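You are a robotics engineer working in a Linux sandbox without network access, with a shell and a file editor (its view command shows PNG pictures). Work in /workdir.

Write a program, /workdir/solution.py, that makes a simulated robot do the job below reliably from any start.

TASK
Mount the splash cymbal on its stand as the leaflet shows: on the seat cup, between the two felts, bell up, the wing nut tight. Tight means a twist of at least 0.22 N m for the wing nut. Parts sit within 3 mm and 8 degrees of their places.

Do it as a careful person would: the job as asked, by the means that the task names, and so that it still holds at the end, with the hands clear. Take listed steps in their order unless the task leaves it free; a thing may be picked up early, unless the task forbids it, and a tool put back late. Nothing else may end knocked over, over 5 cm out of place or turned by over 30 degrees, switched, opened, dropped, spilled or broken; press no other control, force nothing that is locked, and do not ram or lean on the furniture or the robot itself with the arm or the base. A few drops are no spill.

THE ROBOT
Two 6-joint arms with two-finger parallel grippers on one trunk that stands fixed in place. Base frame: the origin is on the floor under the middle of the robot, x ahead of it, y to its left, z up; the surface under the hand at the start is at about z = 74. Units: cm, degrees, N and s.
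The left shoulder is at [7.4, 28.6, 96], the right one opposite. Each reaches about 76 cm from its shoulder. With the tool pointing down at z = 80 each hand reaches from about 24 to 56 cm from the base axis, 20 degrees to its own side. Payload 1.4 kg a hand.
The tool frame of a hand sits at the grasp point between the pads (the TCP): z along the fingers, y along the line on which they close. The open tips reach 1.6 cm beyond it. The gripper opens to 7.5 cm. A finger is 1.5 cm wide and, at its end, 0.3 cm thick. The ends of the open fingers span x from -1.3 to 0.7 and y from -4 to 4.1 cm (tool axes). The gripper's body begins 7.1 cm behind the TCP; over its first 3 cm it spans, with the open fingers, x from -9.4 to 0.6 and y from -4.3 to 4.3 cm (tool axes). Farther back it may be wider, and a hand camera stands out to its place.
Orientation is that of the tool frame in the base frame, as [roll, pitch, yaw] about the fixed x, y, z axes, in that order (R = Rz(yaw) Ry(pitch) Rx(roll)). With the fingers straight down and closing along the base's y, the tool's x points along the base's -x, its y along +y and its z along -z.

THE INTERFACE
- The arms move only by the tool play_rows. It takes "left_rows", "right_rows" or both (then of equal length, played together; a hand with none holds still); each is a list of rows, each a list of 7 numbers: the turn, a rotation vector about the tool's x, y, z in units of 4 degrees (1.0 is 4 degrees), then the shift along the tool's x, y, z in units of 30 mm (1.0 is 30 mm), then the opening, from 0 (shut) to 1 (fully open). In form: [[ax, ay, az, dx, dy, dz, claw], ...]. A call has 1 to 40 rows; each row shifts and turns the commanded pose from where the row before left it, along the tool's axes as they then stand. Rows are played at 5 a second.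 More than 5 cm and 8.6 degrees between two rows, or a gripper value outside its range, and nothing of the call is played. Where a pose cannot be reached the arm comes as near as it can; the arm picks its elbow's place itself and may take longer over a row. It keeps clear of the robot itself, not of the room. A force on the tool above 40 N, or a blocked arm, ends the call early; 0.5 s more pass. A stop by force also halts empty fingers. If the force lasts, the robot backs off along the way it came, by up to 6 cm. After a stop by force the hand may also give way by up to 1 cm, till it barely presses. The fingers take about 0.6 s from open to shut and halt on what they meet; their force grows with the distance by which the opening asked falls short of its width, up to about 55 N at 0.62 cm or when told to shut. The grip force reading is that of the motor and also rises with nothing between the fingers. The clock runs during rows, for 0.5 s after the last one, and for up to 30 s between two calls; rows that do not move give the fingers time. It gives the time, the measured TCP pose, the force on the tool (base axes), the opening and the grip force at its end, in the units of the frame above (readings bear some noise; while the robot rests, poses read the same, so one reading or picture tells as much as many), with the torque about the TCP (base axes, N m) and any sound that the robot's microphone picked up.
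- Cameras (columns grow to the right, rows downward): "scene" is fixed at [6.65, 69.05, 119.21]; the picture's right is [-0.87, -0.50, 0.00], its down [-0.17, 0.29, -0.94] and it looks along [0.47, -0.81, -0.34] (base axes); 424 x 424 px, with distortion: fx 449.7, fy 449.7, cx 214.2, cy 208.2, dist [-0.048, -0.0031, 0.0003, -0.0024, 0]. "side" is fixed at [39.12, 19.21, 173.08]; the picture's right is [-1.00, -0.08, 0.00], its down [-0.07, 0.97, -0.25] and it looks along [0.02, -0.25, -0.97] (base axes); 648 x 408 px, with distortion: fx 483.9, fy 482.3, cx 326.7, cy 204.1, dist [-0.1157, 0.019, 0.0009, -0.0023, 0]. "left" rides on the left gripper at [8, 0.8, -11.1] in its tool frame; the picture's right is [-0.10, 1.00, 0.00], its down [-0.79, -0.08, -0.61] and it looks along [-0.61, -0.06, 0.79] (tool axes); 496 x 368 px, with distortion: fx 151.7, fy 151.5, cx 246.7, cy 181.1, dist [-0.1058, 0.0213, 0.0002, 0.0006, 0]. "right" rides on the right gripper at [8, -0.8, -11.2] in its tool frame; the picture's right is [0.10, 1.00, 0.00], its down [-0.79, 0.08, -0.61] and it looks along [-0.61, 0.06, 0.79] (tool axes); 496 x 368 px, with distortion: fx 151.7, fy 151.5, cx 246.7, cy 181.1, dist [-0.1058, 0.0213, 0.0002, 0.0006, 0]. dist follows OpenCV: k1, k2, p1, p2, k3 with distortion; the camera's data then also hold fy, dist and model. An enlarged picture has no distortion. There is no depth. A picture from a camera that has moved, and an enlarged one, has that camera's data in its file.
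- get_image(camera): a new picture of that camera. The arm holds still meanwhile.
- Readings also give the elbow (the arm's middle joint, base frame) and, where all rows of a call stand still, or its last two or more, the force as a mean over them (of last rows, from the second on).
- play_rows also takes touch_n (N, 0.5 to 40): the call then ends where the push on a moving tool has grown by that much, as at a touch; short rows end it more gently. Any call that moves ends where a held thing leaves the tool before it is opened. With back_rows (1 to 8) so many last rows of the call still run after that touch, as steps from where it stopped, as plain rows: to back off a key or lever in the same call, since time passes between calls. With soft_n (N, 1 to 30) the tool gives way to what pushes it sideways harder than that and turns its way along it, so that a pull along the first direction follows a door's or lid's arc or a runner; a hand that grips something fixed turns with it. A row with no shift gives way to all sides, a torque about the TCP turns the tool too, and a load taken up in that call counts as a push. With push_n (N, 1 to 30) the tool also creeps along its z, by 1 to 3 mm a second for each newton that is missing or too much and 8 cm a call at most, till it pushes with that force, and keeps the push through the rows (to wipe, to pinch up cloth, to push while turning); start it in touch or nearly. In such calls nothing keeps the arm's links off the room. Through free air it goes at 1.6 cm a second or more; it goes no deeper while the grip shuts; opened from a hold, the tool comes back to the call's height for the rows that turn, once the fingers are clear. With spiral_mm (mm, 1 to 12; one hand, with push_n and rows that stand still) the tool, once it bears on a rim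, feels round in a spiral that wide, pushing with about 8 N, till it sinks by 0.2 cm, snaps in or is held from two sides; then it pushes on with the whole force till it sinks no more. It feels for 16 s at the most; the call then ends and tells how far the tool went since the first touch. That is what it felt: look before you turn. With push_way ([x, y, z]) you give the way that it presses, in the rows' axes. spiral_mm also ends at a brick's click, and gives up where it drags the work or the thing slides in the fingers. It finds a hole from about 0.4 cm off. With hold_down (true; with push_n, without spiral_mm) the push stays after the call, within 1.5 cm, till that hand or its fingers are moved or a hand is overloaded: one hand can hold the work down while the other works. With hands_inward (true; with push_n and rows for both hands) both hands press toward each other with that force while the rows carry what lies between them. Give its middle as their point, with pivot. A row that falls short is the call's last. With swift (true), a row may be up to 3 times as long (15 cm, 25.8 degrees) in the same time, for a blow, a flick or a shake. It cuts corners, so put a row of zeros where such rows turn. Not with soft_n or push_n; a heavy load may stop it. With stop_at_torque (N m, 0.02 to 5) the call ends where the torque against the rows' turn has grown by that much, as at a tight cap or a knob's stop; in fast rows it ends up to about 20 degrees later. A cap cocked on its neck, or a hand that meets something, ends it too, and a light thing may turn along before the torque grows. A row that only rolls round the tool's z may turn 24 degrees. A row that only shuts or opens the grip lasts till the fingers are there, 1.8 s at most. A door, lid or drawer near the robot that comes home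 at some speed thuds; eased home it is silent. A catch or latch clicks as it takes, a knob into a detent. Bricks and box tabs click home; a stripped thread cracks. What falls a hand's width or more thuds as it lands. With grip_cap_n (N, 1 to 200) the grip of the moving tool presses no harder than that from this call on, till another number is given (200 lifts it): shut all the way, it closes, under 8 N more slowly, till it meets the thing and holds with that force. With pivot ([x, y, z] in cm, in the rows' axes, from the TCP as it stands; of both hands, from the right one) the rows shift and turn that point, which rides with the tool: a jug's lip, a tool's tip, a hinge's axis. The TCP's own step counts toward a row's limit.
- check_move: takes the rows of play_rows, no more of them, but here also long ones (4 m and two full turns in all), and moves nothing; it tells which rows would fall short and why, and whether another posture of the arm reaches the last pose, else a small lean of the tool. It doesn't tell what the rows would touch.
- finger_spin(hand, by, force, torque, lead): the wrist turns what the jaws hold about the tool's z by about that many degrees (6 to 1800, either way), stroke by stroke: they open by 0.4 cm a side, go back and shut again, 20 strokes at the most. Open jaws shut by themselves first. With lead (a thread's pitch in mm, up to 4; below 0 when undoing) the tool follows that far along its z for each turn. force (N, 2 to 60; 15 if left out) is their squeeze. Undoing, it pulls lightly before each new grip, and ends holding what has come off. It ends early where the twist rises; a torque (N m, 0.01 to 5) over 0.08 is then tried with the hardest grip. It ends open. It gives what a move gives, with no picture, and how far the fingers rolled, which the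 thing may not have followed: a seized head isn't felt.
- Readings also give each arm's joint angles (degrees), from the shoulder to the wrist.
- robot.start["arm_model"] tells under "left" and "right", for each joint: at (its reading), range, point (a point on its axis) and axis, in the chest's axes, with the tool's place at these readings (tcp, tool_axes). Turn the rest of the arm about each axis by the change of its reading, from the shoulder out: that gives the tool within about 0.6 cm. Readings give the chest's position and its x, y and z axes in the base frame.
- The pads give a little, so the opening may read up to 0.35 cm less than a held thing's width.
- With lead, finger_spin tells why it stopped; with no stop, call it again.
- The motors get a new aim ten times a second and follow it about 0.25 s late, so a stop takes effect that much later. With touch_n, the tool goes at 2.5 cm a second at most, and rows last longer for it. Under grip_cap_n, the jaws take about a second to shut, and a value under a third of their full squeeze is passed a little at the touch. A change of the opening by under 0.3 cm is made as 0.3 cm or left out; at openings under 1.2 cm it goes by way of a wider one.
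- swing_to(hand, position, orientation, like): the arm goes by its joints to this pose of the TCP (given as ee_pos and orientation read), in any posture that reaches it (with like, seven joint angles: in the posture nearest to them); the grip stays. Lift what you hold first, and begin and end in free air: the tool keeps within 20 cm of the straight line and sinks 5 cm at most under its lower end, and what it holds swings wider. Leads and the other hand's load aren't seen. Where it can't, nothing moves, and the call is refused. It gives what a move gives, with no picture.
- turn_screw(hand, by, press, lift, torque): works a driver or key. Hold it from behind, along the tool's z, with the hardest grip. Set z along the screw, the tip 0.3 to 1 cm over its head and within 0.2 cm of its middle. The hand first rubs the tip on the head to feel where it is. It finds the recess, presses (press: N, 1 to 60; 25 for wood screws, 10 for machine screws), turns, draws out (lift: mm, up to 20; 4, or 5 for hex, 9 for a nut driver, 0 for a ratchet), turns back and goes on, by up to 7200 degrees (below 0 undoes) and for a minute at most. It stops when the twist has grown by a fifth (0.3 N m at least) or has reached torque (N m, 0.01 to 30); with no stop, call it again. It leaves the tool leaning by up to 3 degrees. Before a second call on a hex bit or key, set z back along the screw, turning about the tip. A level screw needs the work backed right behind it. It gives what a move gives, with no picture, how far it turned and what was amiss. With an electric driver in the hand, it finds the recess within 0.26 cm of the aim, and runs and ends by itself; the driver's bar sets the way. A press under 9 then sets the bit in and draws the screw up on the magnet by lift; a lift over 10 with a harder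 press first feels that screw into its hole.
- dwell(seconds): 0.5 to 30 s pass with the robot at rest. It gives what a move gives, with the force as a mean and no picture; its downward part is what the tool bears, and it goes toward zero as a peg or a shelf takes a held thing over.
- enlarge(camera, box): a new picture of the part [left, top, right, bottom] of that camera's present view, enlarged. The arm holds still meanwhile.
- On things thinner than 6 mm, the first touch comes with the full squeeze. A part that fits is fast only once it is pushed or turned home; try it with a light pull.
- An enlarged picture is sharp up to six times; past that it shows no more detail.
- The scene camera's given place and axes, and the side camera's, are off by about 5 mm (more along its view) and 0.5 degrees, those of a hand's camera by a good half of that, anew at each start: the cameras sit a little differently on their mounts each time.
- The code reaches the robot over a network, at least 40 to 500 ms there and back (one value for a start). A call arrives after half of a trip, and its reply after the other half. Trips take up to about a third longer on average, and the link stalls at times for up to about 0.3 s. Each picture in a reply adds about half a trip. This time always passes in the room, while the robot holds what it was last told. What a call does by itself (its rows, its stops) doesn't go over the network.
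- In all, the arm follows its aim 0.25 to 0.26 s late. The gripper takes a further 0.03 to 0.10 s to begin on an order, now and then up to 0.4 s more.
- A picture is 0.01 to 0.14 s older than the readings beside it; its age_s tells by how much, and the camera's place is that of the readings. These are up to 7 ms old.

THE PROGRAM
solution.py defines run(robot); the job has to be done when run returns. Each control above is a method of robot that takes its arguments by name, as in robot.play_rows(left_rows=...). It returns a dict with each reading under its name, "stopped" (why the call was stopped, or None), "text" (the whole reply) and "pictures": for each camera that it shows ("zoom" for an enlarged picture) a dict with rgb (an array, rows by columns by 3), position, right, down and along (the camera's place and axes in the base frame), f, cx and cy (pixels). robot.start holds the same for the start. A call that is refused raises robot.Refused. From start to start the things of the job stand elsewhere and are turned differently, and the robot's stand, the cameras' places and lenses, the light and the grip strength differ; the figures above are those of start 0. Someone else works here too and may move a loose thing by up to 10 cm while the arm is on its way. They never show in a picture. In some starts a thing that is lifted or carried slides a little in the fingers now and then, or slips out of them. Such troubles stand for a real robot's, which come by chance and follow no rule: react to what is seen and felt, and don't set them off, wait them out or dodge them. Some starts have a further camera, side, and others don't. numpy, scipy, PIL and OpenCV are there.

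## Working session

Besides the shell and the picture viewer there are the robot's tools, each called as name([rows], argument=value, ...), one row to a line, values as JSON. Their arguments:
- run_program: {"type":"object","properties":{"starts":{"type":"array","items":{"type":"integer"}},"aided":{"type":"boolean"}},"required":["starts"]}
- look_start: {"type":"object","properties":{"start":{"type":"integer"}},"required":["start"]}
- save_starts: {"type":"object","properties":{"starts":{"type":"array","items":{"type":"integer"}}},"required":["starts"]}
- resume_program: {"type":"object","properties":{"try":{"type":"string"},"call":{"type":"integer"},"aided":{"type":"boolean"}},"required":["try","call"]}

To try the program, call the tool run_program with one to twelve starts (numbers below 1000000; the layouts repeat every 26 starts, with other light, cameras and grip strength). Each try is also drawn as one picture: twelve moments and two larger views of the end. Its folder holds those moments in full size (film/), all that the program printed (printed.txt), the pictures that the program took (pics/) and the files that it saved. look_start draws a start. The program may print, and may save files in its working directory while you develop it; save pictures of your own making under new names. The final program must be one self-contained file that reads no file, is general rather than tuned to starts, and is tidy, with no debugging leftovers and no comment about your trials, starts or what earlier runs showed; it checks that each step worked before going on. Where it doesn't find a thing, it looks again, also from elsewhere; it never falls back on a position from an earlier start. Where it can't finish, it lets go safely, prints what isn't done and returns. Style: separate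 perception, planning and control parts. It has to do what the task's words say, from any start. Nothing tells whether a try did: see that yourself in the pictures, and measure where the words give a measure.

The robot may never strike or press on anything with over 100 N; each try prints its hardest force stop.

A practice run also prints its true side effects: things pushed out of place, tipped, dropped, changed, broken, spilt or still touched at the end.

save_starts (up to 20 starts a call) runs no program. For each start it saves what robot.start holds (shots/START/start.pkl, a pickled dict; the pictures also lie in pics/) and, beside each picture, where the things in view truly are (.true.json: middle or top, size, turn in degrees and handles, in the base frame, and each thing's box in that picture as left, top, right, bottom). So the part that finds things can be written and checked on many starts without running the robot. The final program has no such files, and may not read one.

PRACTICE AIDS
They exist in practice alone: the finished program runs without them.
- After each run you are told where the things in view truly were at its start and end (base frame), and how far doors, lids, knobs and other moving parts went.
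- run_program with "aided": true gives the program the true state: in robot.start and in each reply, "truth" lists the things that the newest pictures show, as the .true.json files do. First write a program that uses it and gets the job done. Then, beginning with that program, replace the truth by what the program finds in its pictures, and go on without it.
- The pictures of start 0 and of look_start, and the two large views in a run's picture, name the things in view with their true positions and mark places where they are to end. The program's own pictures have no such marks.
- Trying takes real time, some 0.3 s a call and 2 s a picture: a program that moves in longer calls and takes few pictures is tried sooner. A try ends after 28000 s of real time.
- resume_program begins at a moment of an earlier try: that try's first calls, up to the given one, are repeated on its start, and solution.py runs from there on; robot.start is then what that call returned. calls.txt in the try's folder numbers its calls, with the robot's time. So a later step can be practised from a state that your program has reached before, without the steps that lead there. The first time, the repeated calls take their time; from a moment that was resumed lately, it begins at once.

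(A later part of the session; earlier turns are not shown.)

```bash
cd /workdir; ls; wc -l src/*.py; ls dev; ls runs | tail -20
```

```text
dev
pics
runs
shots
solution.py
src
start0
  106 src/a_geometry.py
  263 src/b_shapes.py
  172 src/c_fitting.py
  330 src/d_scene.py
  326 src/e_planning.py
  245 src/f_arm.py
  312 src/g_job.py
 1754 total
__pycache__
ba.py
ba2.py
ba22.pkl
build.py
core.py
core2.py
cymreach.py
dbg.py
dims.py
ed.py
err.py
err2.py
err3.py
fing.py
holdreach.py
kin.py
lib.py
lib2.py
mont.py
ov.py
reach.py
reg0.py
res.sh
shapes.py
src_028
src_029
src_old
swreach.py
t.py
t_col.py
t_cy.py
t_fr.py
t_hit.py
t_miss.py
t_miss2.py
t_plan.py
t_right.py
t_sp.py
t_spots.py
vis.py
x_base.py
x_cfg.py
x_cup.py
x_cym.py
x_cym2.py
x_drop.py
x_felt.py
x_find.py
x_motion.py
x_nut.py
x_nutup.py
x_res.py
x_short.py
x_state.py
x_top.py
x_turn.py
x_turn2.py
029_start0
029_start28
029_start34
029_start35
029_start36
029_start4
030_start10
030_start12
030_start34
030_start36
030_start38
030_start8
031_start1
031_start3
031_start5
031_start7
032_start1
032_start11
032_start6
032_start9
```

```bash
cd /workdir; cat src/a_geometry.py src/b_shapes.py
```

```text
"""Mount a splash cymbal on its stand: seat cup, felt, cymbal, felt, wing nut.

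Perception fits the outlines of known shapes to the hand cameras' pictures, planning picks
hand poses and routes that are reachable and clear, control moves the soft arms and does the
steps. Lengths are in cm. Azimuths, leans and tilts are in degrees, rotation vectors and
joint angles in radians.
"""
from itertools import product
from typing import NamedTuple

import cv2
import numpy as np
from scipy.ndimage import binary_erosion, gaussian_filter, gaussian_filter1d, maximum_filter, maximum_filter1d
from scipy.spatial import ConvexHull, KDTree
from scipy.spatial.transform import Rotation


# ======================================================================================
# Geometry
# ======================================================================================

UP = np.array([0.0, 0.0, 1.0])


def length(v):
    return np.linalg.norm(v, axis=-1)


def unit(v):
    return v / (length(v)[..., None] + 1e-12)


def turn(vector):
    return Rotation.from_rotvec(vector).as_matrix()


def turn_of(matrix):
    return Rotation.from_matrix(matrix).as_rotvec()


def turn_between(a, b):
    """The shortest rotation that takes the unit vector a to b."""
    axis = np.cross(a, b)
    return turn(unit(axis) * np.arctan2(length(axis), a @ b))


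def yawed(degrees):
    return turn(UP * np.radians(degrees))


def bearing(v):
    return np.degrees(np.arctan2(v[1], v[0]))


def wrapped(degrees, period=360):
    return (degrees + period / 2) % period - period / 2


def leaning(azimuth, lean, roll=0.0):
    """Tool axes with the fingers leaning from straight down toward an azimuth."""
    return Rotation.from_euler("ZYZ", [azimuth, 180 - lean, roll], degrees=True).as_matrix()


def spread(shift, degrees):
    """Standard deviations of a pose: three shifts and three turns."""
    return np.r_[np.broadcast_to(shift, 3), np.radians(np.broadcast_to(degrees, 3))] + 1e-6


def circle(radius, height, count):
    angles = np.linspace(0, 2 * np.pi, count, endpoint=False)
    return np.c_[radius * np.cos(angles), radius * np.sin(angles), np.full(count, height)]


class Pose:
    """A position p and axes R."""

    def __init__(self, p=(0, 0, 0), R=np.eye(3)):
        self.p, self.R = np.array(p, float), np.array(R, float)

    def __matmul__(self, other):
        return Pose(self.out(other.p), self.R @ other.R)

    def inv(self):
        return Pose(-self.p @ self.R, self.R.T)

    def out(self, x):
        return np.asarray(x) @ self.R.T + self.p

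    def into(self, x):
        return (np.asarray(x) - self.p) @ self.R

    def shifted(self, d):
        return Pose(self.p + d, self.R)

    def moved(self, d):
        return Pose(self.p + d[:3], turn(d[3:]) @ self.R)

    def turned(self, R, centre):
        return Pose(centre + R @ (self.p - centre), R @ self.R)

    def minus(self, other):
        return np.r_[self.p - other.p, turn_of(self.R @ other.R.T)]

    def tilt(self):
        return np.degrees(np.arccos(np.clip(self.R[2, 2], -1, 1)))


# ======================================================================================
# Shapes
# ======================================================================================
# A contour is a list of pieces (points, tangents, outward directions, look). The look names
# the colour step across the outline; "edge" stands for any step.

class Lathe:
    """A solid of revolution; its profile runs (radius, height) with the solid on its left."""

    def __init__(self, profile, looks, creases=()):
        self.profile, self.looks, self.creases = np.array(profile, float), looks, creases
        step = np.diff(self.profile, axis=0)
        self.normals = unit(np.c_[step[:, 1], -step[:, 0]])
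        rings = [ring for a, b in zip(self.profile, self.profile[1:])
                 for ring in np.linspace(a, b, int(length(b - a) / 1.5) + 1, endpoint=False)]
        self.points = np.vstack([circle(r, h, int(5 * r) + 4) for r, h in rings])

    def contour(self, eye, spacing):
        return [*self.rims(eye, spacing), *self.flanks(eye, spacing)]

    def rims(self, eye, spacing):
        for i, (r, h) in enumerate(self.profile[1:-1], 1):
            (a, b), (c, d) = self.normals[i - 1:i + 1]
            if self.looks[i] is None or a * d - b * c <= 0:
                continue
            radial = circle(1, 0, int(np.clip(2 * np.pi * r / spacing, 12, 160)))
            x, tangent = r * radial + h * UP, np.cross(UP, radial)
            below, above = a * radial + b * UP, c * radial + d * UP
            sees_below, sees_above = ((n * (eye - x)).sum(1) > 0 for n in (below, above))
            rim, crease = sees_below != sees_above, sees_below & sees_above & (i in self.creases)
            yield x[rim], tangent[rim], (below + above)[rim], self.looks[i]
            yield x[crease], tangent[crease], (below - above)[crease], "edge"

    def flanks(self, eye, spacing):
        for (r0, h0), (r1, h1), (a, b), look in zip(self.profile, self.profile[1:], self.normals, self.looks):
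            if a < 0.3 or look is None:
                continue
            cos = (r0 - b / a * (eye[2] - h0)) / max(length(eye[:2]), 1e-6)
            for side in (1, -1) if abs(cos) < 1 else ():
                radial = yawed(bearing(eye) + side * np.degrees(np.arccos(cos)))[:, 0]
                yield straight(r0 * radial + h0 * UP, r1 * radial + h1 * UP, a * radial + b * UP, look, spacing)

    def hides(self, eye, x):
        d = x - eye
        far = 1 - 0.12 / length(d)
        rise = np.where(abs(d[:, 2]) < 1e-9, 1e-9, d[:, 2])
        hit = np.zeros(len(x), bool)
        for (r0, h0), (r1, h1) in zip(self.profile, self.profile[1:]):
            if h0 == h1:
                t = (h0 - eye[2]) / rise
                r = length(eye[:2] + t[:, None] * d[:, :2])
                hit |= (t > 0) & (t < far) & (r > min(r0, r1)) & (r < max(r0, r1))
                continue
            slope = (r1 - r0) / (h1 - h0)
            r_eye = r0 + slope * (eye[2] - h0)
            a = (d[:, :2] ** 2).sum(1) - (slope * rise) ** 2
            b = d[:, :2] @ eye[:2] - r_eye * slope * rise
            disc = b * b - a * (eye[:2] @ eye[:2] - r_eye ** 2)
            cuts = disc > 1e-3 * a * a / (d * d).sum(1)
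            for sign in (1, -1):
                t = (-b + sign * np.sqrt(np.maximum(disc, 0))) / (a + 1e-12)
                z = eye[2] + t * rise
                hit |= cuts & (t > 0) & (t < far) & (z > min(h0, h1)) & (z < max(h0, h1))
        return hit


class Hull:
    """A convex body."""

    def __init__(self, points):
        self.points = np.array(points, float)
        planes = np.unique(ConvexHull(self.points).equations.round(6), axis=0)
        self.normals, self.offsets = planes[:, :3], -planes[:, 3]

    def hides(self, eye, x):
        rate = (x - eye) @ self.normals.T
        t = (self.offsets - 0.01 - self.normals @ eye) / np.where(abs(rate) < 1e-9, 1e-9, rate)
        return np.where(rate < 0, t, 0).max(1) < np.where(rate >= 0, t, 1).min(1)

    def distance(self, x):
        return (x @ self.normals.T - self.offsets).max(-1)


class Plate(Hull):
    """A convex outline in the x-z plane, drawn out along y."""

    def __init__(self, outline, half):
        super().__init__([(x, y, z) for y in (-half, half) for x, z in outline])
        on_face = abs(self.points @ self.normals.T - self.offsets) < 1e-4
        self.edges = [(self.points[a], self.points[b], np.flatnonzero(on_face[a] & on_face[b]))
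                      for a in range(len(on_face)) for b in range(a) if (on_face[a] & on_face[b]).sum() == 2]

    def contour(self, eye, spacing):
        facing = self.normals @ eye > self.offsets
        return [straight(a, b, self.normals[f] + self.normals[g] * (1 if facing[f] != facing[g] else -1),
                         "edge", spacing) for a, b, (f, g) in self.edges if facing[f] or facing[g]]


class Wire:
    """A bare outline; side tells on which side of it, as it is seen, the body lies."""

    def __init__(self, points, side, look, spacing=0.0):
        self.points, self.side, self.look, self.spacing = np.array(points, float), side, look, spacing

    def contour(self, eye, spacing):
        return [straight(a, b, self.side * unit(np.cross(b - a, eye - a)), self.look, max(spacing, self.spacing))
                for a, b in zip(self.points, self.points[1:])]

    def hides(self, eye, x):
        return np.zeros(len(x), bool)


def straight(a, b, outward, look, spacing):
    count = int(length(b - a) / spacing)
    s = (np.arange(count)[:, None] + 0.5) / max(count, 1)
    return a + s * (b - a), 0 * s + unit(b - a), 0 * s + outward, look


def block(xs, ys, zs):
    return list(product(xs, ys, zs))


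class Thing:
    """Solids at a pose; a soft thing is scaled along its own axes."""

    def __init__(self, solids, pose=Pose()):
        self.solids, self.pose, self.scale = solids, pose, np.ones(3)

    def local(self, x):
        return self.pose.into(x) / self.scale

    def points(self):
        return self.pose.out(np.vstack([solid.points for solid in self.solids]))

    def hides(self, eye, x):
        eye, x = self.local(eye), self.local(x)
        return np.any([solid.hides(eye, x) for solid in self.solids], axis=0)


class Grip(NamedTuple):
    """A way of holding a part."""
    hold: float  # height of the point on the part's axis at which it is aimed
    opening: float
    squeeze: float
    widths: tuple  # least and most opening when it holds
    pad: tuple = (0, 0, 1)  # the point aimed at, in the tool frame


class Kind(NamedTuple):
    """What a part looks like and how it is handled; heights count from its lower face."""
    name: str
    solids: list
    look: str
    radius: float
    height: float
    tint: tuple = (0.08, 0.08)  # how much redder than green, and greener than blue it is
    rests: tuple = ((0, 0),)  # tilt and roll of each way in which it can lie
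    steady: float = 0.0  # the tilt from which it safely falls upright
    grip: Grip = None  # for mounting it
    by_faces: Grip = None  # for standing it up
    hole: float = 0.0  # height at which the rod enters
    depth: float = 0.0  # how far below the rod's top the hole is brought before the hand opens
    leans: tuple = (32, 39, 25, 45, 18, 50)  # the first is the best
    roll: float = 0.0  # of the left hand
    dip: float = 0.0  # tilt with which it goes on the rod, to spare the wrist


class Part(Thing):
    def __init__(self, kind, seat=None):
        super().__init__(kind.solids)
        self.kind, self.seat, self.grip = kind, seat, kind.grip
        self.known = self.handled = self.mounted = False
        self.origin = None  # where it was last found lying

    @property
    def middle(self):
        return self.pose.out(UP * self.kind.height / 2)

    @property
    def hole(self):
        return self.pose.out(UP * self.kind.hole)

    @property
    def hold(self):
        return self.pose.out(UP * self.grip.hold)

    def gripped(self, hand):
        """The pose that the part takes when the fingers shut on it."""
        pose, closing, axis = self.pose, hand.R[:, 1], self.pose.R[:, 2]
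        flat = turn_between(axis, closing * np.sign(closing @ axis))
        if self.kind is CYMBAL:
            slope = turn(np.cross(unit(hand.p - self.hold), flat @ axis) * np.radians(CYMBAL_SLOPE))
            return pose.turned(slope @ flat, self.hold)
        if self.grip is self.kind.by_faces:
            pose = pose.turned(flat, self.hold)
        elif self.grip in (CUP.grip, FELT.grip):
            across = unit(np.cross(closing, axis))
            pose = pose.turned(np.c_[across, closing, np.cross(across, closing)] @ pose.R.T, self.hold)
        return pose.shifted(closing * (closing @ (hand.p - self.hold)))


BOARD_Z, BOARD_THICKNESS, BOARD_HALF = 74.9, 0.9, np.array([10.64, 27.62])
COLLAR_TOP, SLEEVE_TOP, ROD_TOP, PEG_HEIGHT = 12.2, 15.79, 16.9, 4.8
CYMBAL_SLOPE = 8.0
LEAFLET_GAP = 16.0  # the leaflet leans back from this far behind the board's middle
HUB_RADIUS = 0.945
WING = [(0.9, 0.3), (2, 0.78), (2.27, 1.93), (1.62, 2.37), (0.8, 1.38)]
FOOT_TOP = [(1, 1.8, 5.94), (2.7, 1.6, 1.145)]  # radii, heights
CYMBAL_TOP = [(2, 2.7, 7.6), (1.33, 0.72, 0.15)]

BOARD = [Wire([(*(BOARD_HALF * s), 0) for s in ((1, -1), (1, 1), (-1, 1), (-1, -1), (1, -1))], 1, "grey", 0.3)]
PEG = [Lathe([(0, 0), (1.5, 0), (1.5, 6), (0.45, 6), (0.45, 6.8), (0, 6.8)], [None] * 6)]
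STAND = Kind(
    "stand",
    [Lathe([(0, 0.1), (5.97, 0.15), (5.94, 1.145), (1.8, 1.6), (1, 2.7), (0.795, 2.7), (0.795, 11.32),
            (1.137, 11.32), (1.137, COLLAR_TOP), (0.4, COLLAR_TOP), (0.4, 16.8), (0.3, ROD_TOP), (0, ROD_TOP)],
           [None, "dark", "dark", None, None] + ["edge"] * 7, creases=(8,))],
    "dark", radius=6.0, height=1.6)
CUP = Kind(
    "seat cup",
    [Lathe([(0.45, 0), (1.888, 0.02), (1.888, 0.89), (0.595, 0.89), (0.595, 3.585), (0.45, 3.585), (0.45, 0)],
           ["dark"] * 5 + [None])],
    "dark", radius=1.9, height=3.585, rests=((0, 0), (90, 0), (115.6, 0)), steady=45, depth=4.5,
    grip=Grip(2.5, 4.4, 30, (0.8, 1.5)), by_faces=Grip(0.45, 2.6, 30, (0.5, 1.2), (0, 0, 2.5)))
FELT = Kind(
    "felt",
    [Lathe([(0.72, 0), (1.785, 0), (1.785, 1.19), (0.72, 1.19), (0.72, 0)], ["red"] * 3 + ["edge"], creases=(2, 3))],
    "red", radius=1.785, height=1.19, tint=(0.65, 0.07), rests=((0, 0), (90, 0)), steady=45, depth=1.6,
    grip=Grip(0.9, 6.0, 4, (2.3, 3.7)), by_faces=Grip(0.6, 2.8, 4, (0.5, 1.4), (0, 0, 2)))
CYMBAL = Kind(
    "cymbal",
    [Lathe([(0.68, 1.2), (1.95, 1.2), (2.65, 0.62), (7.57, 0), (7.6, 0.15), (2.7, 0.72), (2, 1.33), (0.68, 1.33),
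            (0.68, 1.2)], [None] * 3 + ["brass"] * 2 + [None, None, "edge"])],
    "brass", radius=7.6, height=1.33, tint=(0.33, 0.72), rests=((0, 0), (180, 0)), hole=1.2, depth=2.6,
    grip=Grip(1.24, 4.4, 200, (0.06, 0.6), (6.28, 0, 0)), leans=(85,), roll=-90, dip=5)
NUT = Kind(
    "wing nut",
    [Lathe([(0.43, 0), (HUB_RADIUS, 0), (HUB_RADIUS, 1.37), (0.43, 1.37), (0.43, 0)], ["edge"] * 4, creases=(2, 3)),
     Plate(WING, 0.2), Plate([(-x, z) for x, z in WING], 0.2)],
    "edge", radius=2.27, height=2.37, rests=((0, 0), (90, 18), (90, -18), (125, 0)), steady=30, depth=0.3,
    grip=Grip(1.55, 6.5, 25, (4.15, 4.8)), by_faces=Grip(0.68, 2.8, 25, (1.0, 2.1), (0, 0, 1.65)))
ANYHOW = Grip(0.65, 6.2, 10, (0.3, 5), (0, 0, 1.6))  # for taking a small part out of an awkward place
STACK = [(CUP, COLLAR_TOP), (FELT, 13.09), (CYMBAL, 13.09), (FELT, 14.45), (NUT, 15.9)]  # heights on the stand

FINGER_OUTLINE = np.array([(-3.48, 0, -2.2), (-0.6, 0, 1.53), (0.54, 0, 1.55), (0.6, 0.27, 1.6), (0.6, 0.76, -1.15),
                           (0.6, 1.36, -2.6)])
FINGER_SECTIONS = [(1.65, -0.65, 0.33), (-6, -8.6, 2.4), (-7.1, -9.6, 2.4)]  # z, back, thickness
HAND_BODY = [Hull(block((-9.4, 0.7), (-5, 5), (-10.5, -7.1))), Hull(block((-7.6, -1.2), (-3.2, 3.2), (-24, -10)))]
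HAND_CAMERA = Hull(block((0, 9.3), (-3, 3), (-15, -10.2)) + block([10.8], (-3, 3), (-15, -12)))
LINK_RADIUS = 4.5
HAND_BALLS = [(-4.4, 0, -10), (5.5, 0, -12.5), (-2, 0, -3)]  # the hand as balls of that radius


def finger_wires(width):
    return [Wire((FINGER_OUTLINE + [0, width / 2, 0]) * [1, side, 1], -side, "dark") for side in (1, -1)]


def hand_solids(width):
    fingers = [[point for z, back, thickness in FINGER_SECTIONS
                for point in block((back, 0.68), side * (width / 2 + np.array([-0.03, thickness])), [z])]
               for side in (1, -1)]
    return HAND_BODY + [Hull(finger) for finger in fingers]
```

```bash
cd /workdir; cat src/e_planning.py
```

```text
# ======================================================================================
# Planning
# ======================================================================================

LYING = 55  # the tilt from which a part has to be stood up


class Setback(Exception):
    """A step did not work out."""


class Chain:
    """Forward and inverse kinematics of one arm, for many postures at once."""
    JOINTS = [0, 1, 3, 4, 5, 6]
    STRETCHED = 23  # the elbow's angle at which the arm is all but straight

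    def __init__(self, start, side):
        model = start["arm_model"][side]
        chest = Pose(start["chest position"], np.array(start["chest axes"]).T)
        self.home = np.radians(model["at"])[self.JOINTS]
        self.low, self.high = np.radians(model["range"])[self.JOINTS].T
        self.low[2] = np.radians(self.STRETCHED)
        self.points = chest.out(model["point"])[self.JOINTS]
        self.axes = unit(np.array(model["axis"]) @ chest.R.T)[self.JOINTS]
        self.tool = Pose(chest.out(model["tcp"]), turn(turn_of(chest.R @ np.array(model["tool_axes"]).T)))

    def frames(self, q):
        """Tool position, tool axes, Jacobian and joint places for each row of q."""
        q = np.atleast_2d(q)
        R, t = np.tile(np.eye(3), (len(q), 1, 1)), np.zeros((len(q), 3))
        points, axes = [], []
        for point, axis, angle in zip(self.points, self.axes, (q - self.home).T):
            points.append(R @ point + t)
            axes.append(R @ axis)
            R = R @ turn(angle[:, None] * axis)
            t = points[-1] - R @ point
        p, points, axes = R @ self.tool.p + t, np.stack(points, 1), np.stack(axes, 1)
        jacobian = np.concatenate([np.cross(axes, p[:, None] - points), axes], 2).transpose(0, 2, 1)
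        return p, R @ self.tool.R, jacobian, points

    def poses(self, q):
        return [Pose(p, R) for p, R in zip(*self.frames(q)[:2])]

    def solve(self, poses, seed):
        """Joint angles for each pose, and how far they fall short of it."""
        goal_p, goal_R = np.array([a.p for a in poses]), np.array([a.R for a in poses])
        q = np.broadcast_to(seed, (len(poses), 6)).copy()
        weight = np.array([1, 1, 1, 20, 20, 20.0])
        for _ in range(60):
            p, R, jacobian, _ = self.frames(q)
            miss = np.c_[goal_p - p, turn_of(goal_R @ R.transpose(0, 2, 1))] * weight
            if abs(miss).max() < 1e-4:
                break
            Jt = jacobian.transpose(0, 2, 1) * weight
            step = np.linalg.solve(Jt @ Jt.transpose(0, 2, 1) + 0.05 * np.eye(6), Jt @ miss[..., None])[..., 0]
            q = np.clip(q + step / np.maximum(abs(step).max(1, keepdims=True) / 0.3, 1), self.low, self.high)
        return q, np.linalg.norm(miss, axis=1)

    def margin(self, q):
        """Degrees to the nearest joint limit; those of a stretched elbow gain little and count less."""
        return np.degrees(np.minimum((q - self.low) / [1, 1, 3, 1, 1, 1], self.high - q).min(-1))

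    def links(self, q):
        """Points along the forearm and the wrist."""
        joints = self.frames(q)[3]
        return np.hstack([np.linspace(joints[:, i], joints[:, i + 1], n, axis=1) for i, n in ((2, 9), (3, 4), (4, 3))])


def way_in(kind, pose):
    """The poses that lead to a grip; the first is the one to look from."""
    if kind is CYMBAL:
        outside = pose.shifted(-3.5 * pose.R[:, 0])
        return [outside.shifted(3 * UP), outside, pose]
    return [pose.shifted(4 * upward(pose)), pose.shifted(1.2 * upward(pose)), pose]


def way_out(kind, pose):
    return way_in(kind, pose)[1::-1] if kind is CYMBAL else [pose.shifted(0.8 * upward(pose) - 2.2 * pose.R[:, 2])]


def upward(hand):
    """The steepest way up along the faces of the fingers."""
    return unit(UP - hand.R[2, 1] * hand.R[:, 1])


def upright(hand, held, place):
    """The pose to which a hand has to go so that what it holds stands upright at a place."""
    return Pose(place, turn_between(held.R[:, 2], UP) @ held.R) @ held.inv() @ hand


def offering(kind, hand, held, place):
    """The pose that holds a part ready for the rod, with its hole at a place."""
    pose = upright(hand, held, place - kind.hole * UP)
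    return pose.turned(turn(unit(np.cross(UP, pose.R[:, 2])) * np.radians(kind.dip)), place)


def astride(nut, azimuth, lean):
    """The pose from which a nut on the rod is turned."""
    R = leaning(azimuth, lean)
    return Pose(nut.pose.out(1.4 * UP) - R @ NUT.grip.pad, R)


def cheapest(options, complaint):
    """The option with the least cost, which is its first entry; gives the other entries."""
    best = min(options, key=lambda option: option[0], default=None)
    if best is None:
        raise Setback(complaint)
    return best[1:]


class Planner:
    """Chooses hand poses that the arms reach and that keep clear of the scene."""
    CLEAR = 2.5  # room round a travelling hand
    DETOURS = [(0, 0), (5, 0), (11, 0), (18, 0), (0, 6), (6, 7), (13, 9), (21, 9)]  # up, back
    VIEWPOINTS = [(-16, 18, 24, -10, 18), (-5, 25, 20, -25, 25), (-20, 9, 22, 0, 12)]  # from the board; azimuth, lean

    def __init__(self, scene):
        self.scene = scene

    def margins(self, arm, poses):
        """Degrees to the nearest joint limit at each pose; below zero where the arm cannot take it."""
        q, short = arm.joints_for(poses)
        return np.where((short < 0.02) & (self.link_room(arm, q) > 0.3), arm.chain.margin(q), -1)

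    def link_room(self, arm, q):
        """The distance from the forearm and the wrist to the things and the table, in each posture."""
        links = arm.chain.links(q)
        near = KDTree(self.scene.obstacles(arm.load)).query(links)[0]
        return np.min([near, links[..., 2] - BOARD_Z, self.before_leaflet(links)], axis=(0, 2)) - LINK_RADIUS

    def arm_room(self, arm, solids, q):
        """The distance from an arm and the solids of its hand to the other arm, in each posture."""
        other = self.scene.other(arm)
        balls = np.vstack([other.chain.links(other.q)[0], other.pose.out(HAND_BALLS)])
        local = np.array([pose.into(balls) for pose in arm.bias.true_poses(q)])
        links = KDTree(balls).query(arm.chain.links(q))[0] - LINK_RADIUS
        return np.hstack([links] + [solid.distance(local) for solid in solids]).min(1) - LINK_RADIUS

    def before_leaflet(self, x):
        x = self.scene.board.pose.into(x)
        return LEAFLET_GAP + 0.5 * x[..., 2] - x[..., 0]

    def heights(self, solids, poses):
        corners = np.vstack([solid.points for solid in solids])
        placed = np.array([pose.out(corners) for pose in poses])
        return (placed[..., 2] - self.scene.ground(placed)).min(1)

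    def room(self, solids, poses, apart):
        """The distance from some solids to the leaflet and to all things but one, at each pose."""
        points, corners = self.scene.obstacles(apart), np.vstack([solid.points for solid in solids])
        leaflet = self.before_leaflet(np.array([pose.out(corners) for pose in poses])).min(1)
        local = np.array([pose.into(points) for pose in poses])
        return np.min([leaflet] + [solid.distance(local).min(1) for solid in solids], axis=0)

    def crowding(self, arm, legs):
        """By how much a route comes too near to anything; near its ends less room will do."""
        solids = hand_solids(arm.width) + [HAND_CAMERA]
        if arm.load:
            solids.append(Hull(arm.pose.into(arm.load.points())))
        path = np.vstack([np.linspace(a, b, int(np.degrees(abs(b - a).max()) / 3) + 2) for a, b in zip(legs, legs[1:])])
        poses = arm.bias.true_poses(path)
        room = np.min([self.room(solids, poses, arm.load), self.heights(solids, poses), self.link_room(arm, path),
                       self.arm_room(arm, solids, path)], axis=0)
        way = np.r_[0, np.cumsum(length(np.diff([pose.p for pose in poses], axis=0)))]
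        needed = np.minimum(room[0] + 0.1 * way, room[-1] + 0.1 * (way[-1] - way)) - 0.1
        return max((np.minimum(needed, self.CLEAR) - room).max(), 0)

    def route(self, arm, goal):
        """Postures that lead to a goal, by way of points above or behind both ends where need be.

        A load is rather lifted to its height first than carried up on a slant.
        """
        ends = []
        for pose in arm.pose, goal:
            backward = -unit(pose.R[:, 2] * [1, 1, 0])
            q, short = arm.joints_for([pose.shifted(up * UP + back * backward) for up, back in self.DETOURS])
            ends.append(q[short < 0.02])
        if short[0] >= 0.02:
            raise Setback(f"the {arm.side} arm does not reach its goal")
        routes = [np.array([arm.q, a, b, ends[1][0]]) for a, b in product([arm.q, *ends[0]], ends[1])]
        efforts = [length(np.diff(legs, axis=0)).sum() for legs in routes]
        if arm.load:
            efforts += 0.05 * np.maximum([goal.p[2] - arm.bias.true_poses(legs[1])[0].p[2] for legs in routes], 0)
        best, least = None, np.inf
        for i in np.argsort(efforts):
            if efforts[i] < least and (cost := efforts[i] + 3 * self.crowding(arm, routes[i])) < least:
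                best, least = routes[i], cost
        if self.crowding(arm, best) > self.CLEAR - 0.5:
            raise Setback(f"the {arm.side} arm has no clear way")
        return [b for a, b in zip(best, best[1:]) if length(b - a) > 0.003]

    def swivel(self, arm, poses, centre):
        """The middle and the half width of the turns about a vertical axis that keep some poses in reach."""
        yaws = np.arange(0, 360, 5)
        margins = self.margins(arm, [pose.turned(yawed(yaw), centre) for yaw in yaws for pose in poses])
        blocked = yaws[margins.reshape(len(yaws), -1).min(1) < 3]
        gaps = np.diff(np.r_[blocked, blocked[0] + 360])
        return wrapped(blocked[gaps.argmax()] + gaps.max() / 2), gaps.max() / 2 - 5

    def threading(self, arm, kind, hand, held):
        """The pose that holds a part over the rod, and the half width of the arm's swivel there.

        It lies in the middle of the swivel; for the nut, at the end from which it is screwed on.
        """
        top = self.scene.on_rod(ROD_TOP)
        poses = [offering(kind, hand, held, top + height * UP) for height in (2.2, -kind.depth)]
        middle, half = self.swivel(arm, poses, top)
        return poses[0].turned(yawed(middle + np.clip(half - 5, 0, 50) * (kind is NUT)), top), half

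    def across(self, arm, place):
        """Whether a place lies on the other arm's side of the stand."""
        return arm.sign * (place - self.scene.stand.pose.p)[1] < 0

    def grips(self, arm, part, axes):
        """Poses that close on a part, each with its cost."""
        kind, solids = part.kind, hand_solids(part.grip.opening) + [HAND_CAMERA]
        poses = [Pose(part.hold - R @ part.grip.pad, R) for R in axes]
        lifts = np.maximum(0.2 - self.heights(solids, poses), 0)
        ways = [way_in(kind, pose.shifted(lift * UP)) for pose, lift in zip(poses, lifts)]
        margins = self.margins(arm, [pose for way in ways for pose in way[::2]]).reshape(-1, 2).min(1)
        remote = length(part.hold - arm.chain.points[0]) / 30 + self.across(arm, part.hold)
        for way, lift, margin in zip(ways, lifts, margins):
            if margin > 2 and lift < 0.5 and (room := self.room(solids, way, part).min()) > 0.15:
                yield 3 / np.sqrt(margin) + 2 * max(1.5 - room, 0) + remote, way[-1]

    def taking(self, part):
        """The arm and the pose for the most useful grip that a part allows where it lies; notes that grip."""
        kind, tilt = part.kind, part.pose.tilt()
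        for part.grip, plan, suitable in ((kind.grip, self.grasps, tilt < LYING),
                                          (kind.by_faces, self.rightings, tilt > 30 and kind is not CYMBAL),
                                          (ANYHOW, self.snatches, kind is not CYMBAL)):
            if options := list(plan(part)) if suitable else None:
                return cheapest(options, "")
        part.grip, part.known = kind.grip, False
        raise Setback(f"the {kind.name} cannot be gripped")

    def grasps(self, part):
        """Ways to take a part that stands or leans to the rod: cost, arm and pose."""
        kind, tilt = part.kind, turn_between(UP, part.pose.R[:, 2])
        azimuths = bearing(tilt.T @ part.pose.R[:, 0]) + np.array([-90, 90]) if kind is NUT else range(-180, 180, 10)
        frames = [np.eye(3)] if part.pose.tilt() < 6 else [tilt] if kind is CYMBAL else [tilt, np.eye(3)]
        for arm, lean, frame in product(self.scene.arms, kind.leans, frames):
            axes = [frame @ leaning(azimuth, lean, kind.roll * arm.sign) for azimuth in azimuths]
            for cost, pose in sorted(self.grips(arm, part, axes), key=lambda grip: grip[0])[:2 * len(frames) - 1]:
                over_rod, half = self.threading(arm, kind, pose, part.gripped(pose))
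                narrow = max((60 if kind is NUT else 25) - half, 0) / 10
                if half >= 0:
                    yield cost + narrow + abs(180 - over_rod.tilt() - kind.leans[0]) / 15, arm, pose

    def rightings(self, part):
        """Ways to take a lying part by its faces and stand it up."""
        _, flank, axis = part.pose.R.T
        down = -flank * np.sign(flank[2]) if part.kind is NUT else unit(axis * axis[2] - UP)
        leans = np.radians(range(-20, 21, 10) if part.kind is NUT else range(-50, 51, 10))
        for arm, closing in product(self.scene.arms, (axis, -axis)):
            axes = [turn(axis * lean) @ np.c_[np.cross(closing, down), closing, down] for lean in leans]
            grips = [(cost + length(pose.R[:, 2] - down), pose) for cost, pose in self.grips(arm, part, axes)]
            for cost, pose in sorted(grips, key=lambda grip: grip[0])[:1]:
                yield from ((cost + ending, arm, pose) for ending, _ in self.setting_down(arm, part, pose, part.pose))

    def snatches(self, part):
        """Ways to take a part anyhow."""
        axes = [leaning(azimuth, lean) for azimuth, lean in product(range(-180, 180, 10), (10, 30, 42, 49))]
        return [(cost, arm, pose) for arm in self.scene.arms for cost, pose in self.grips(arm, part, axes)]

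    def free_spot(self, part):
        """Where a part is put down: the cymbal on its peg, any other on the board, clear of the rest."""
        if part.kind is CYMBAL:
            return self.scene.peg.pose.p + PEG_HEIGHT * UP
        spots = self.scene.board.pose.out(block(range(-7, 6), range(-24, 25), [0]))
        room = KDTree(self.scene.obstacles(part)[:, :2]).query(spots[:, :2])[0]
        return spots[(length(spots - part.origin) + 4 * np.maximum(6 - room, 0)).argmin()]

    def setting_down(self, arm, part, hand, held):
        """Poses that put a part down, each with its cost.

        One that leans a little falls upright by itself. One that cannot be stood up at once
        is laid with its top toward the robot, from where it can.
        """
        spot = self.free_spot(part)
        shut, opened = (hand_solids(width) + [HAND_CAMERA] for width in (part.grip.widths[1], part.grip.opening))
        level = upright(hand, held, spot)
        dipping, outward = unit(np.cross(UP, level.R[:, 2])), unit((spot - arm.chain.points[0]) * [1, 1, 0])
        ways = [(abs(tilt) / 10, level.turned(turn(dipping * np.radians(tilt)), spot))
                for tilt in np.arange(-part.kind.steady, part.kind.steady + 1, 7.5)]
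        poses, costs = [], []
        for (cost, pose), yaw in product([*ways, (15, hand.shifted(spot - held.p))], range(0, 360, 15)):
            pose = pose.turned(yawed(yaw), spot)
            placed = Thing(part.solids, pose @ hand.inv() @ held)
            poses.append(pose.shifted((spot[2] - placed.points()[:, 2].min()) * UP))
            costs.append(cost + (placed.pose.tilt() > LYING) * 4 * placed.pose.R[:, 2] @ outward)
        drops = np.maximum(-self.heights(shut, poses), 0)
        poses = [pose.shifted(drop * UP) for pose, drop in zip(poses, drops)]
        margins = np.minimum(*(self.margins(arm, [pose.shifted(up * UP) for pose in poses]) for up in (0, 4)))
        for pose, cost, margin, drop in zip(poses, costs, margins, drops):
            if margin > 2 and drop < 1 and (room := self.room(opened, [pose], part)[0]) > 0.15:
                yield cost + 3 / np.sqrt(margin) + 2 * max(1.5 - room, 0) + 6 * drop, pose

    def strokes(self, nut):
        """The arm, the lean and the range of azimuths with which the nut is best turned."""
        options = []
        for arm, lean in product(self.scene.arms, (33, 40, 47)):
            pose = astride(nut, 0, lean)
            middle, half = self.swivel(arm, [pose.shifted(up * UP) for up in (-1.2, 1.8)], nut.pose.p)
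            if half >= 50 and self.margins(arm, [astride(nut, middle, lean).shifted(3 * UP)])[0] > 2:
                options.append((lean / 7 + max(70 - half, 0) / 10, arm, lean, middle - 45, middle + min(half, 55)))
        return cheapest(options, "the wing nut is out of reach")

    def post(self, arm):
        """From where a hand watches the other one work at the rod."""
        place = self.scene.on_rod(ROD_TOP) + [-2, 19 * arm.sign, 4]
        poses = [Pose(place, leaning(-15 * arm.sign, lean)) for lean in (28, 38, 48)]
        return poses[np.minimum(self.margins(arm, poses), 8).argmax()]

    def viewpoints(self, part):
        arms = sorted(self.scene.arms, key=lambda arm: length(arm.chain.points[0] - part.pose.p))
        for (x, y, z, azimuth, lean), arm in product(self.VIEWPOINTS, arms):
            pose = Pose(self.scene.board.pose.p + [x, y * arm.sign, z], leaning(azimuth * arm.sign, lean))
            if self.margins(arm, [pose])[0] > 2:
                yield arm, pose

    @staticmethod
    def rest(arm):
        return Pose([28, 36 * arm.sign, 100], leaning(0, 18))
```

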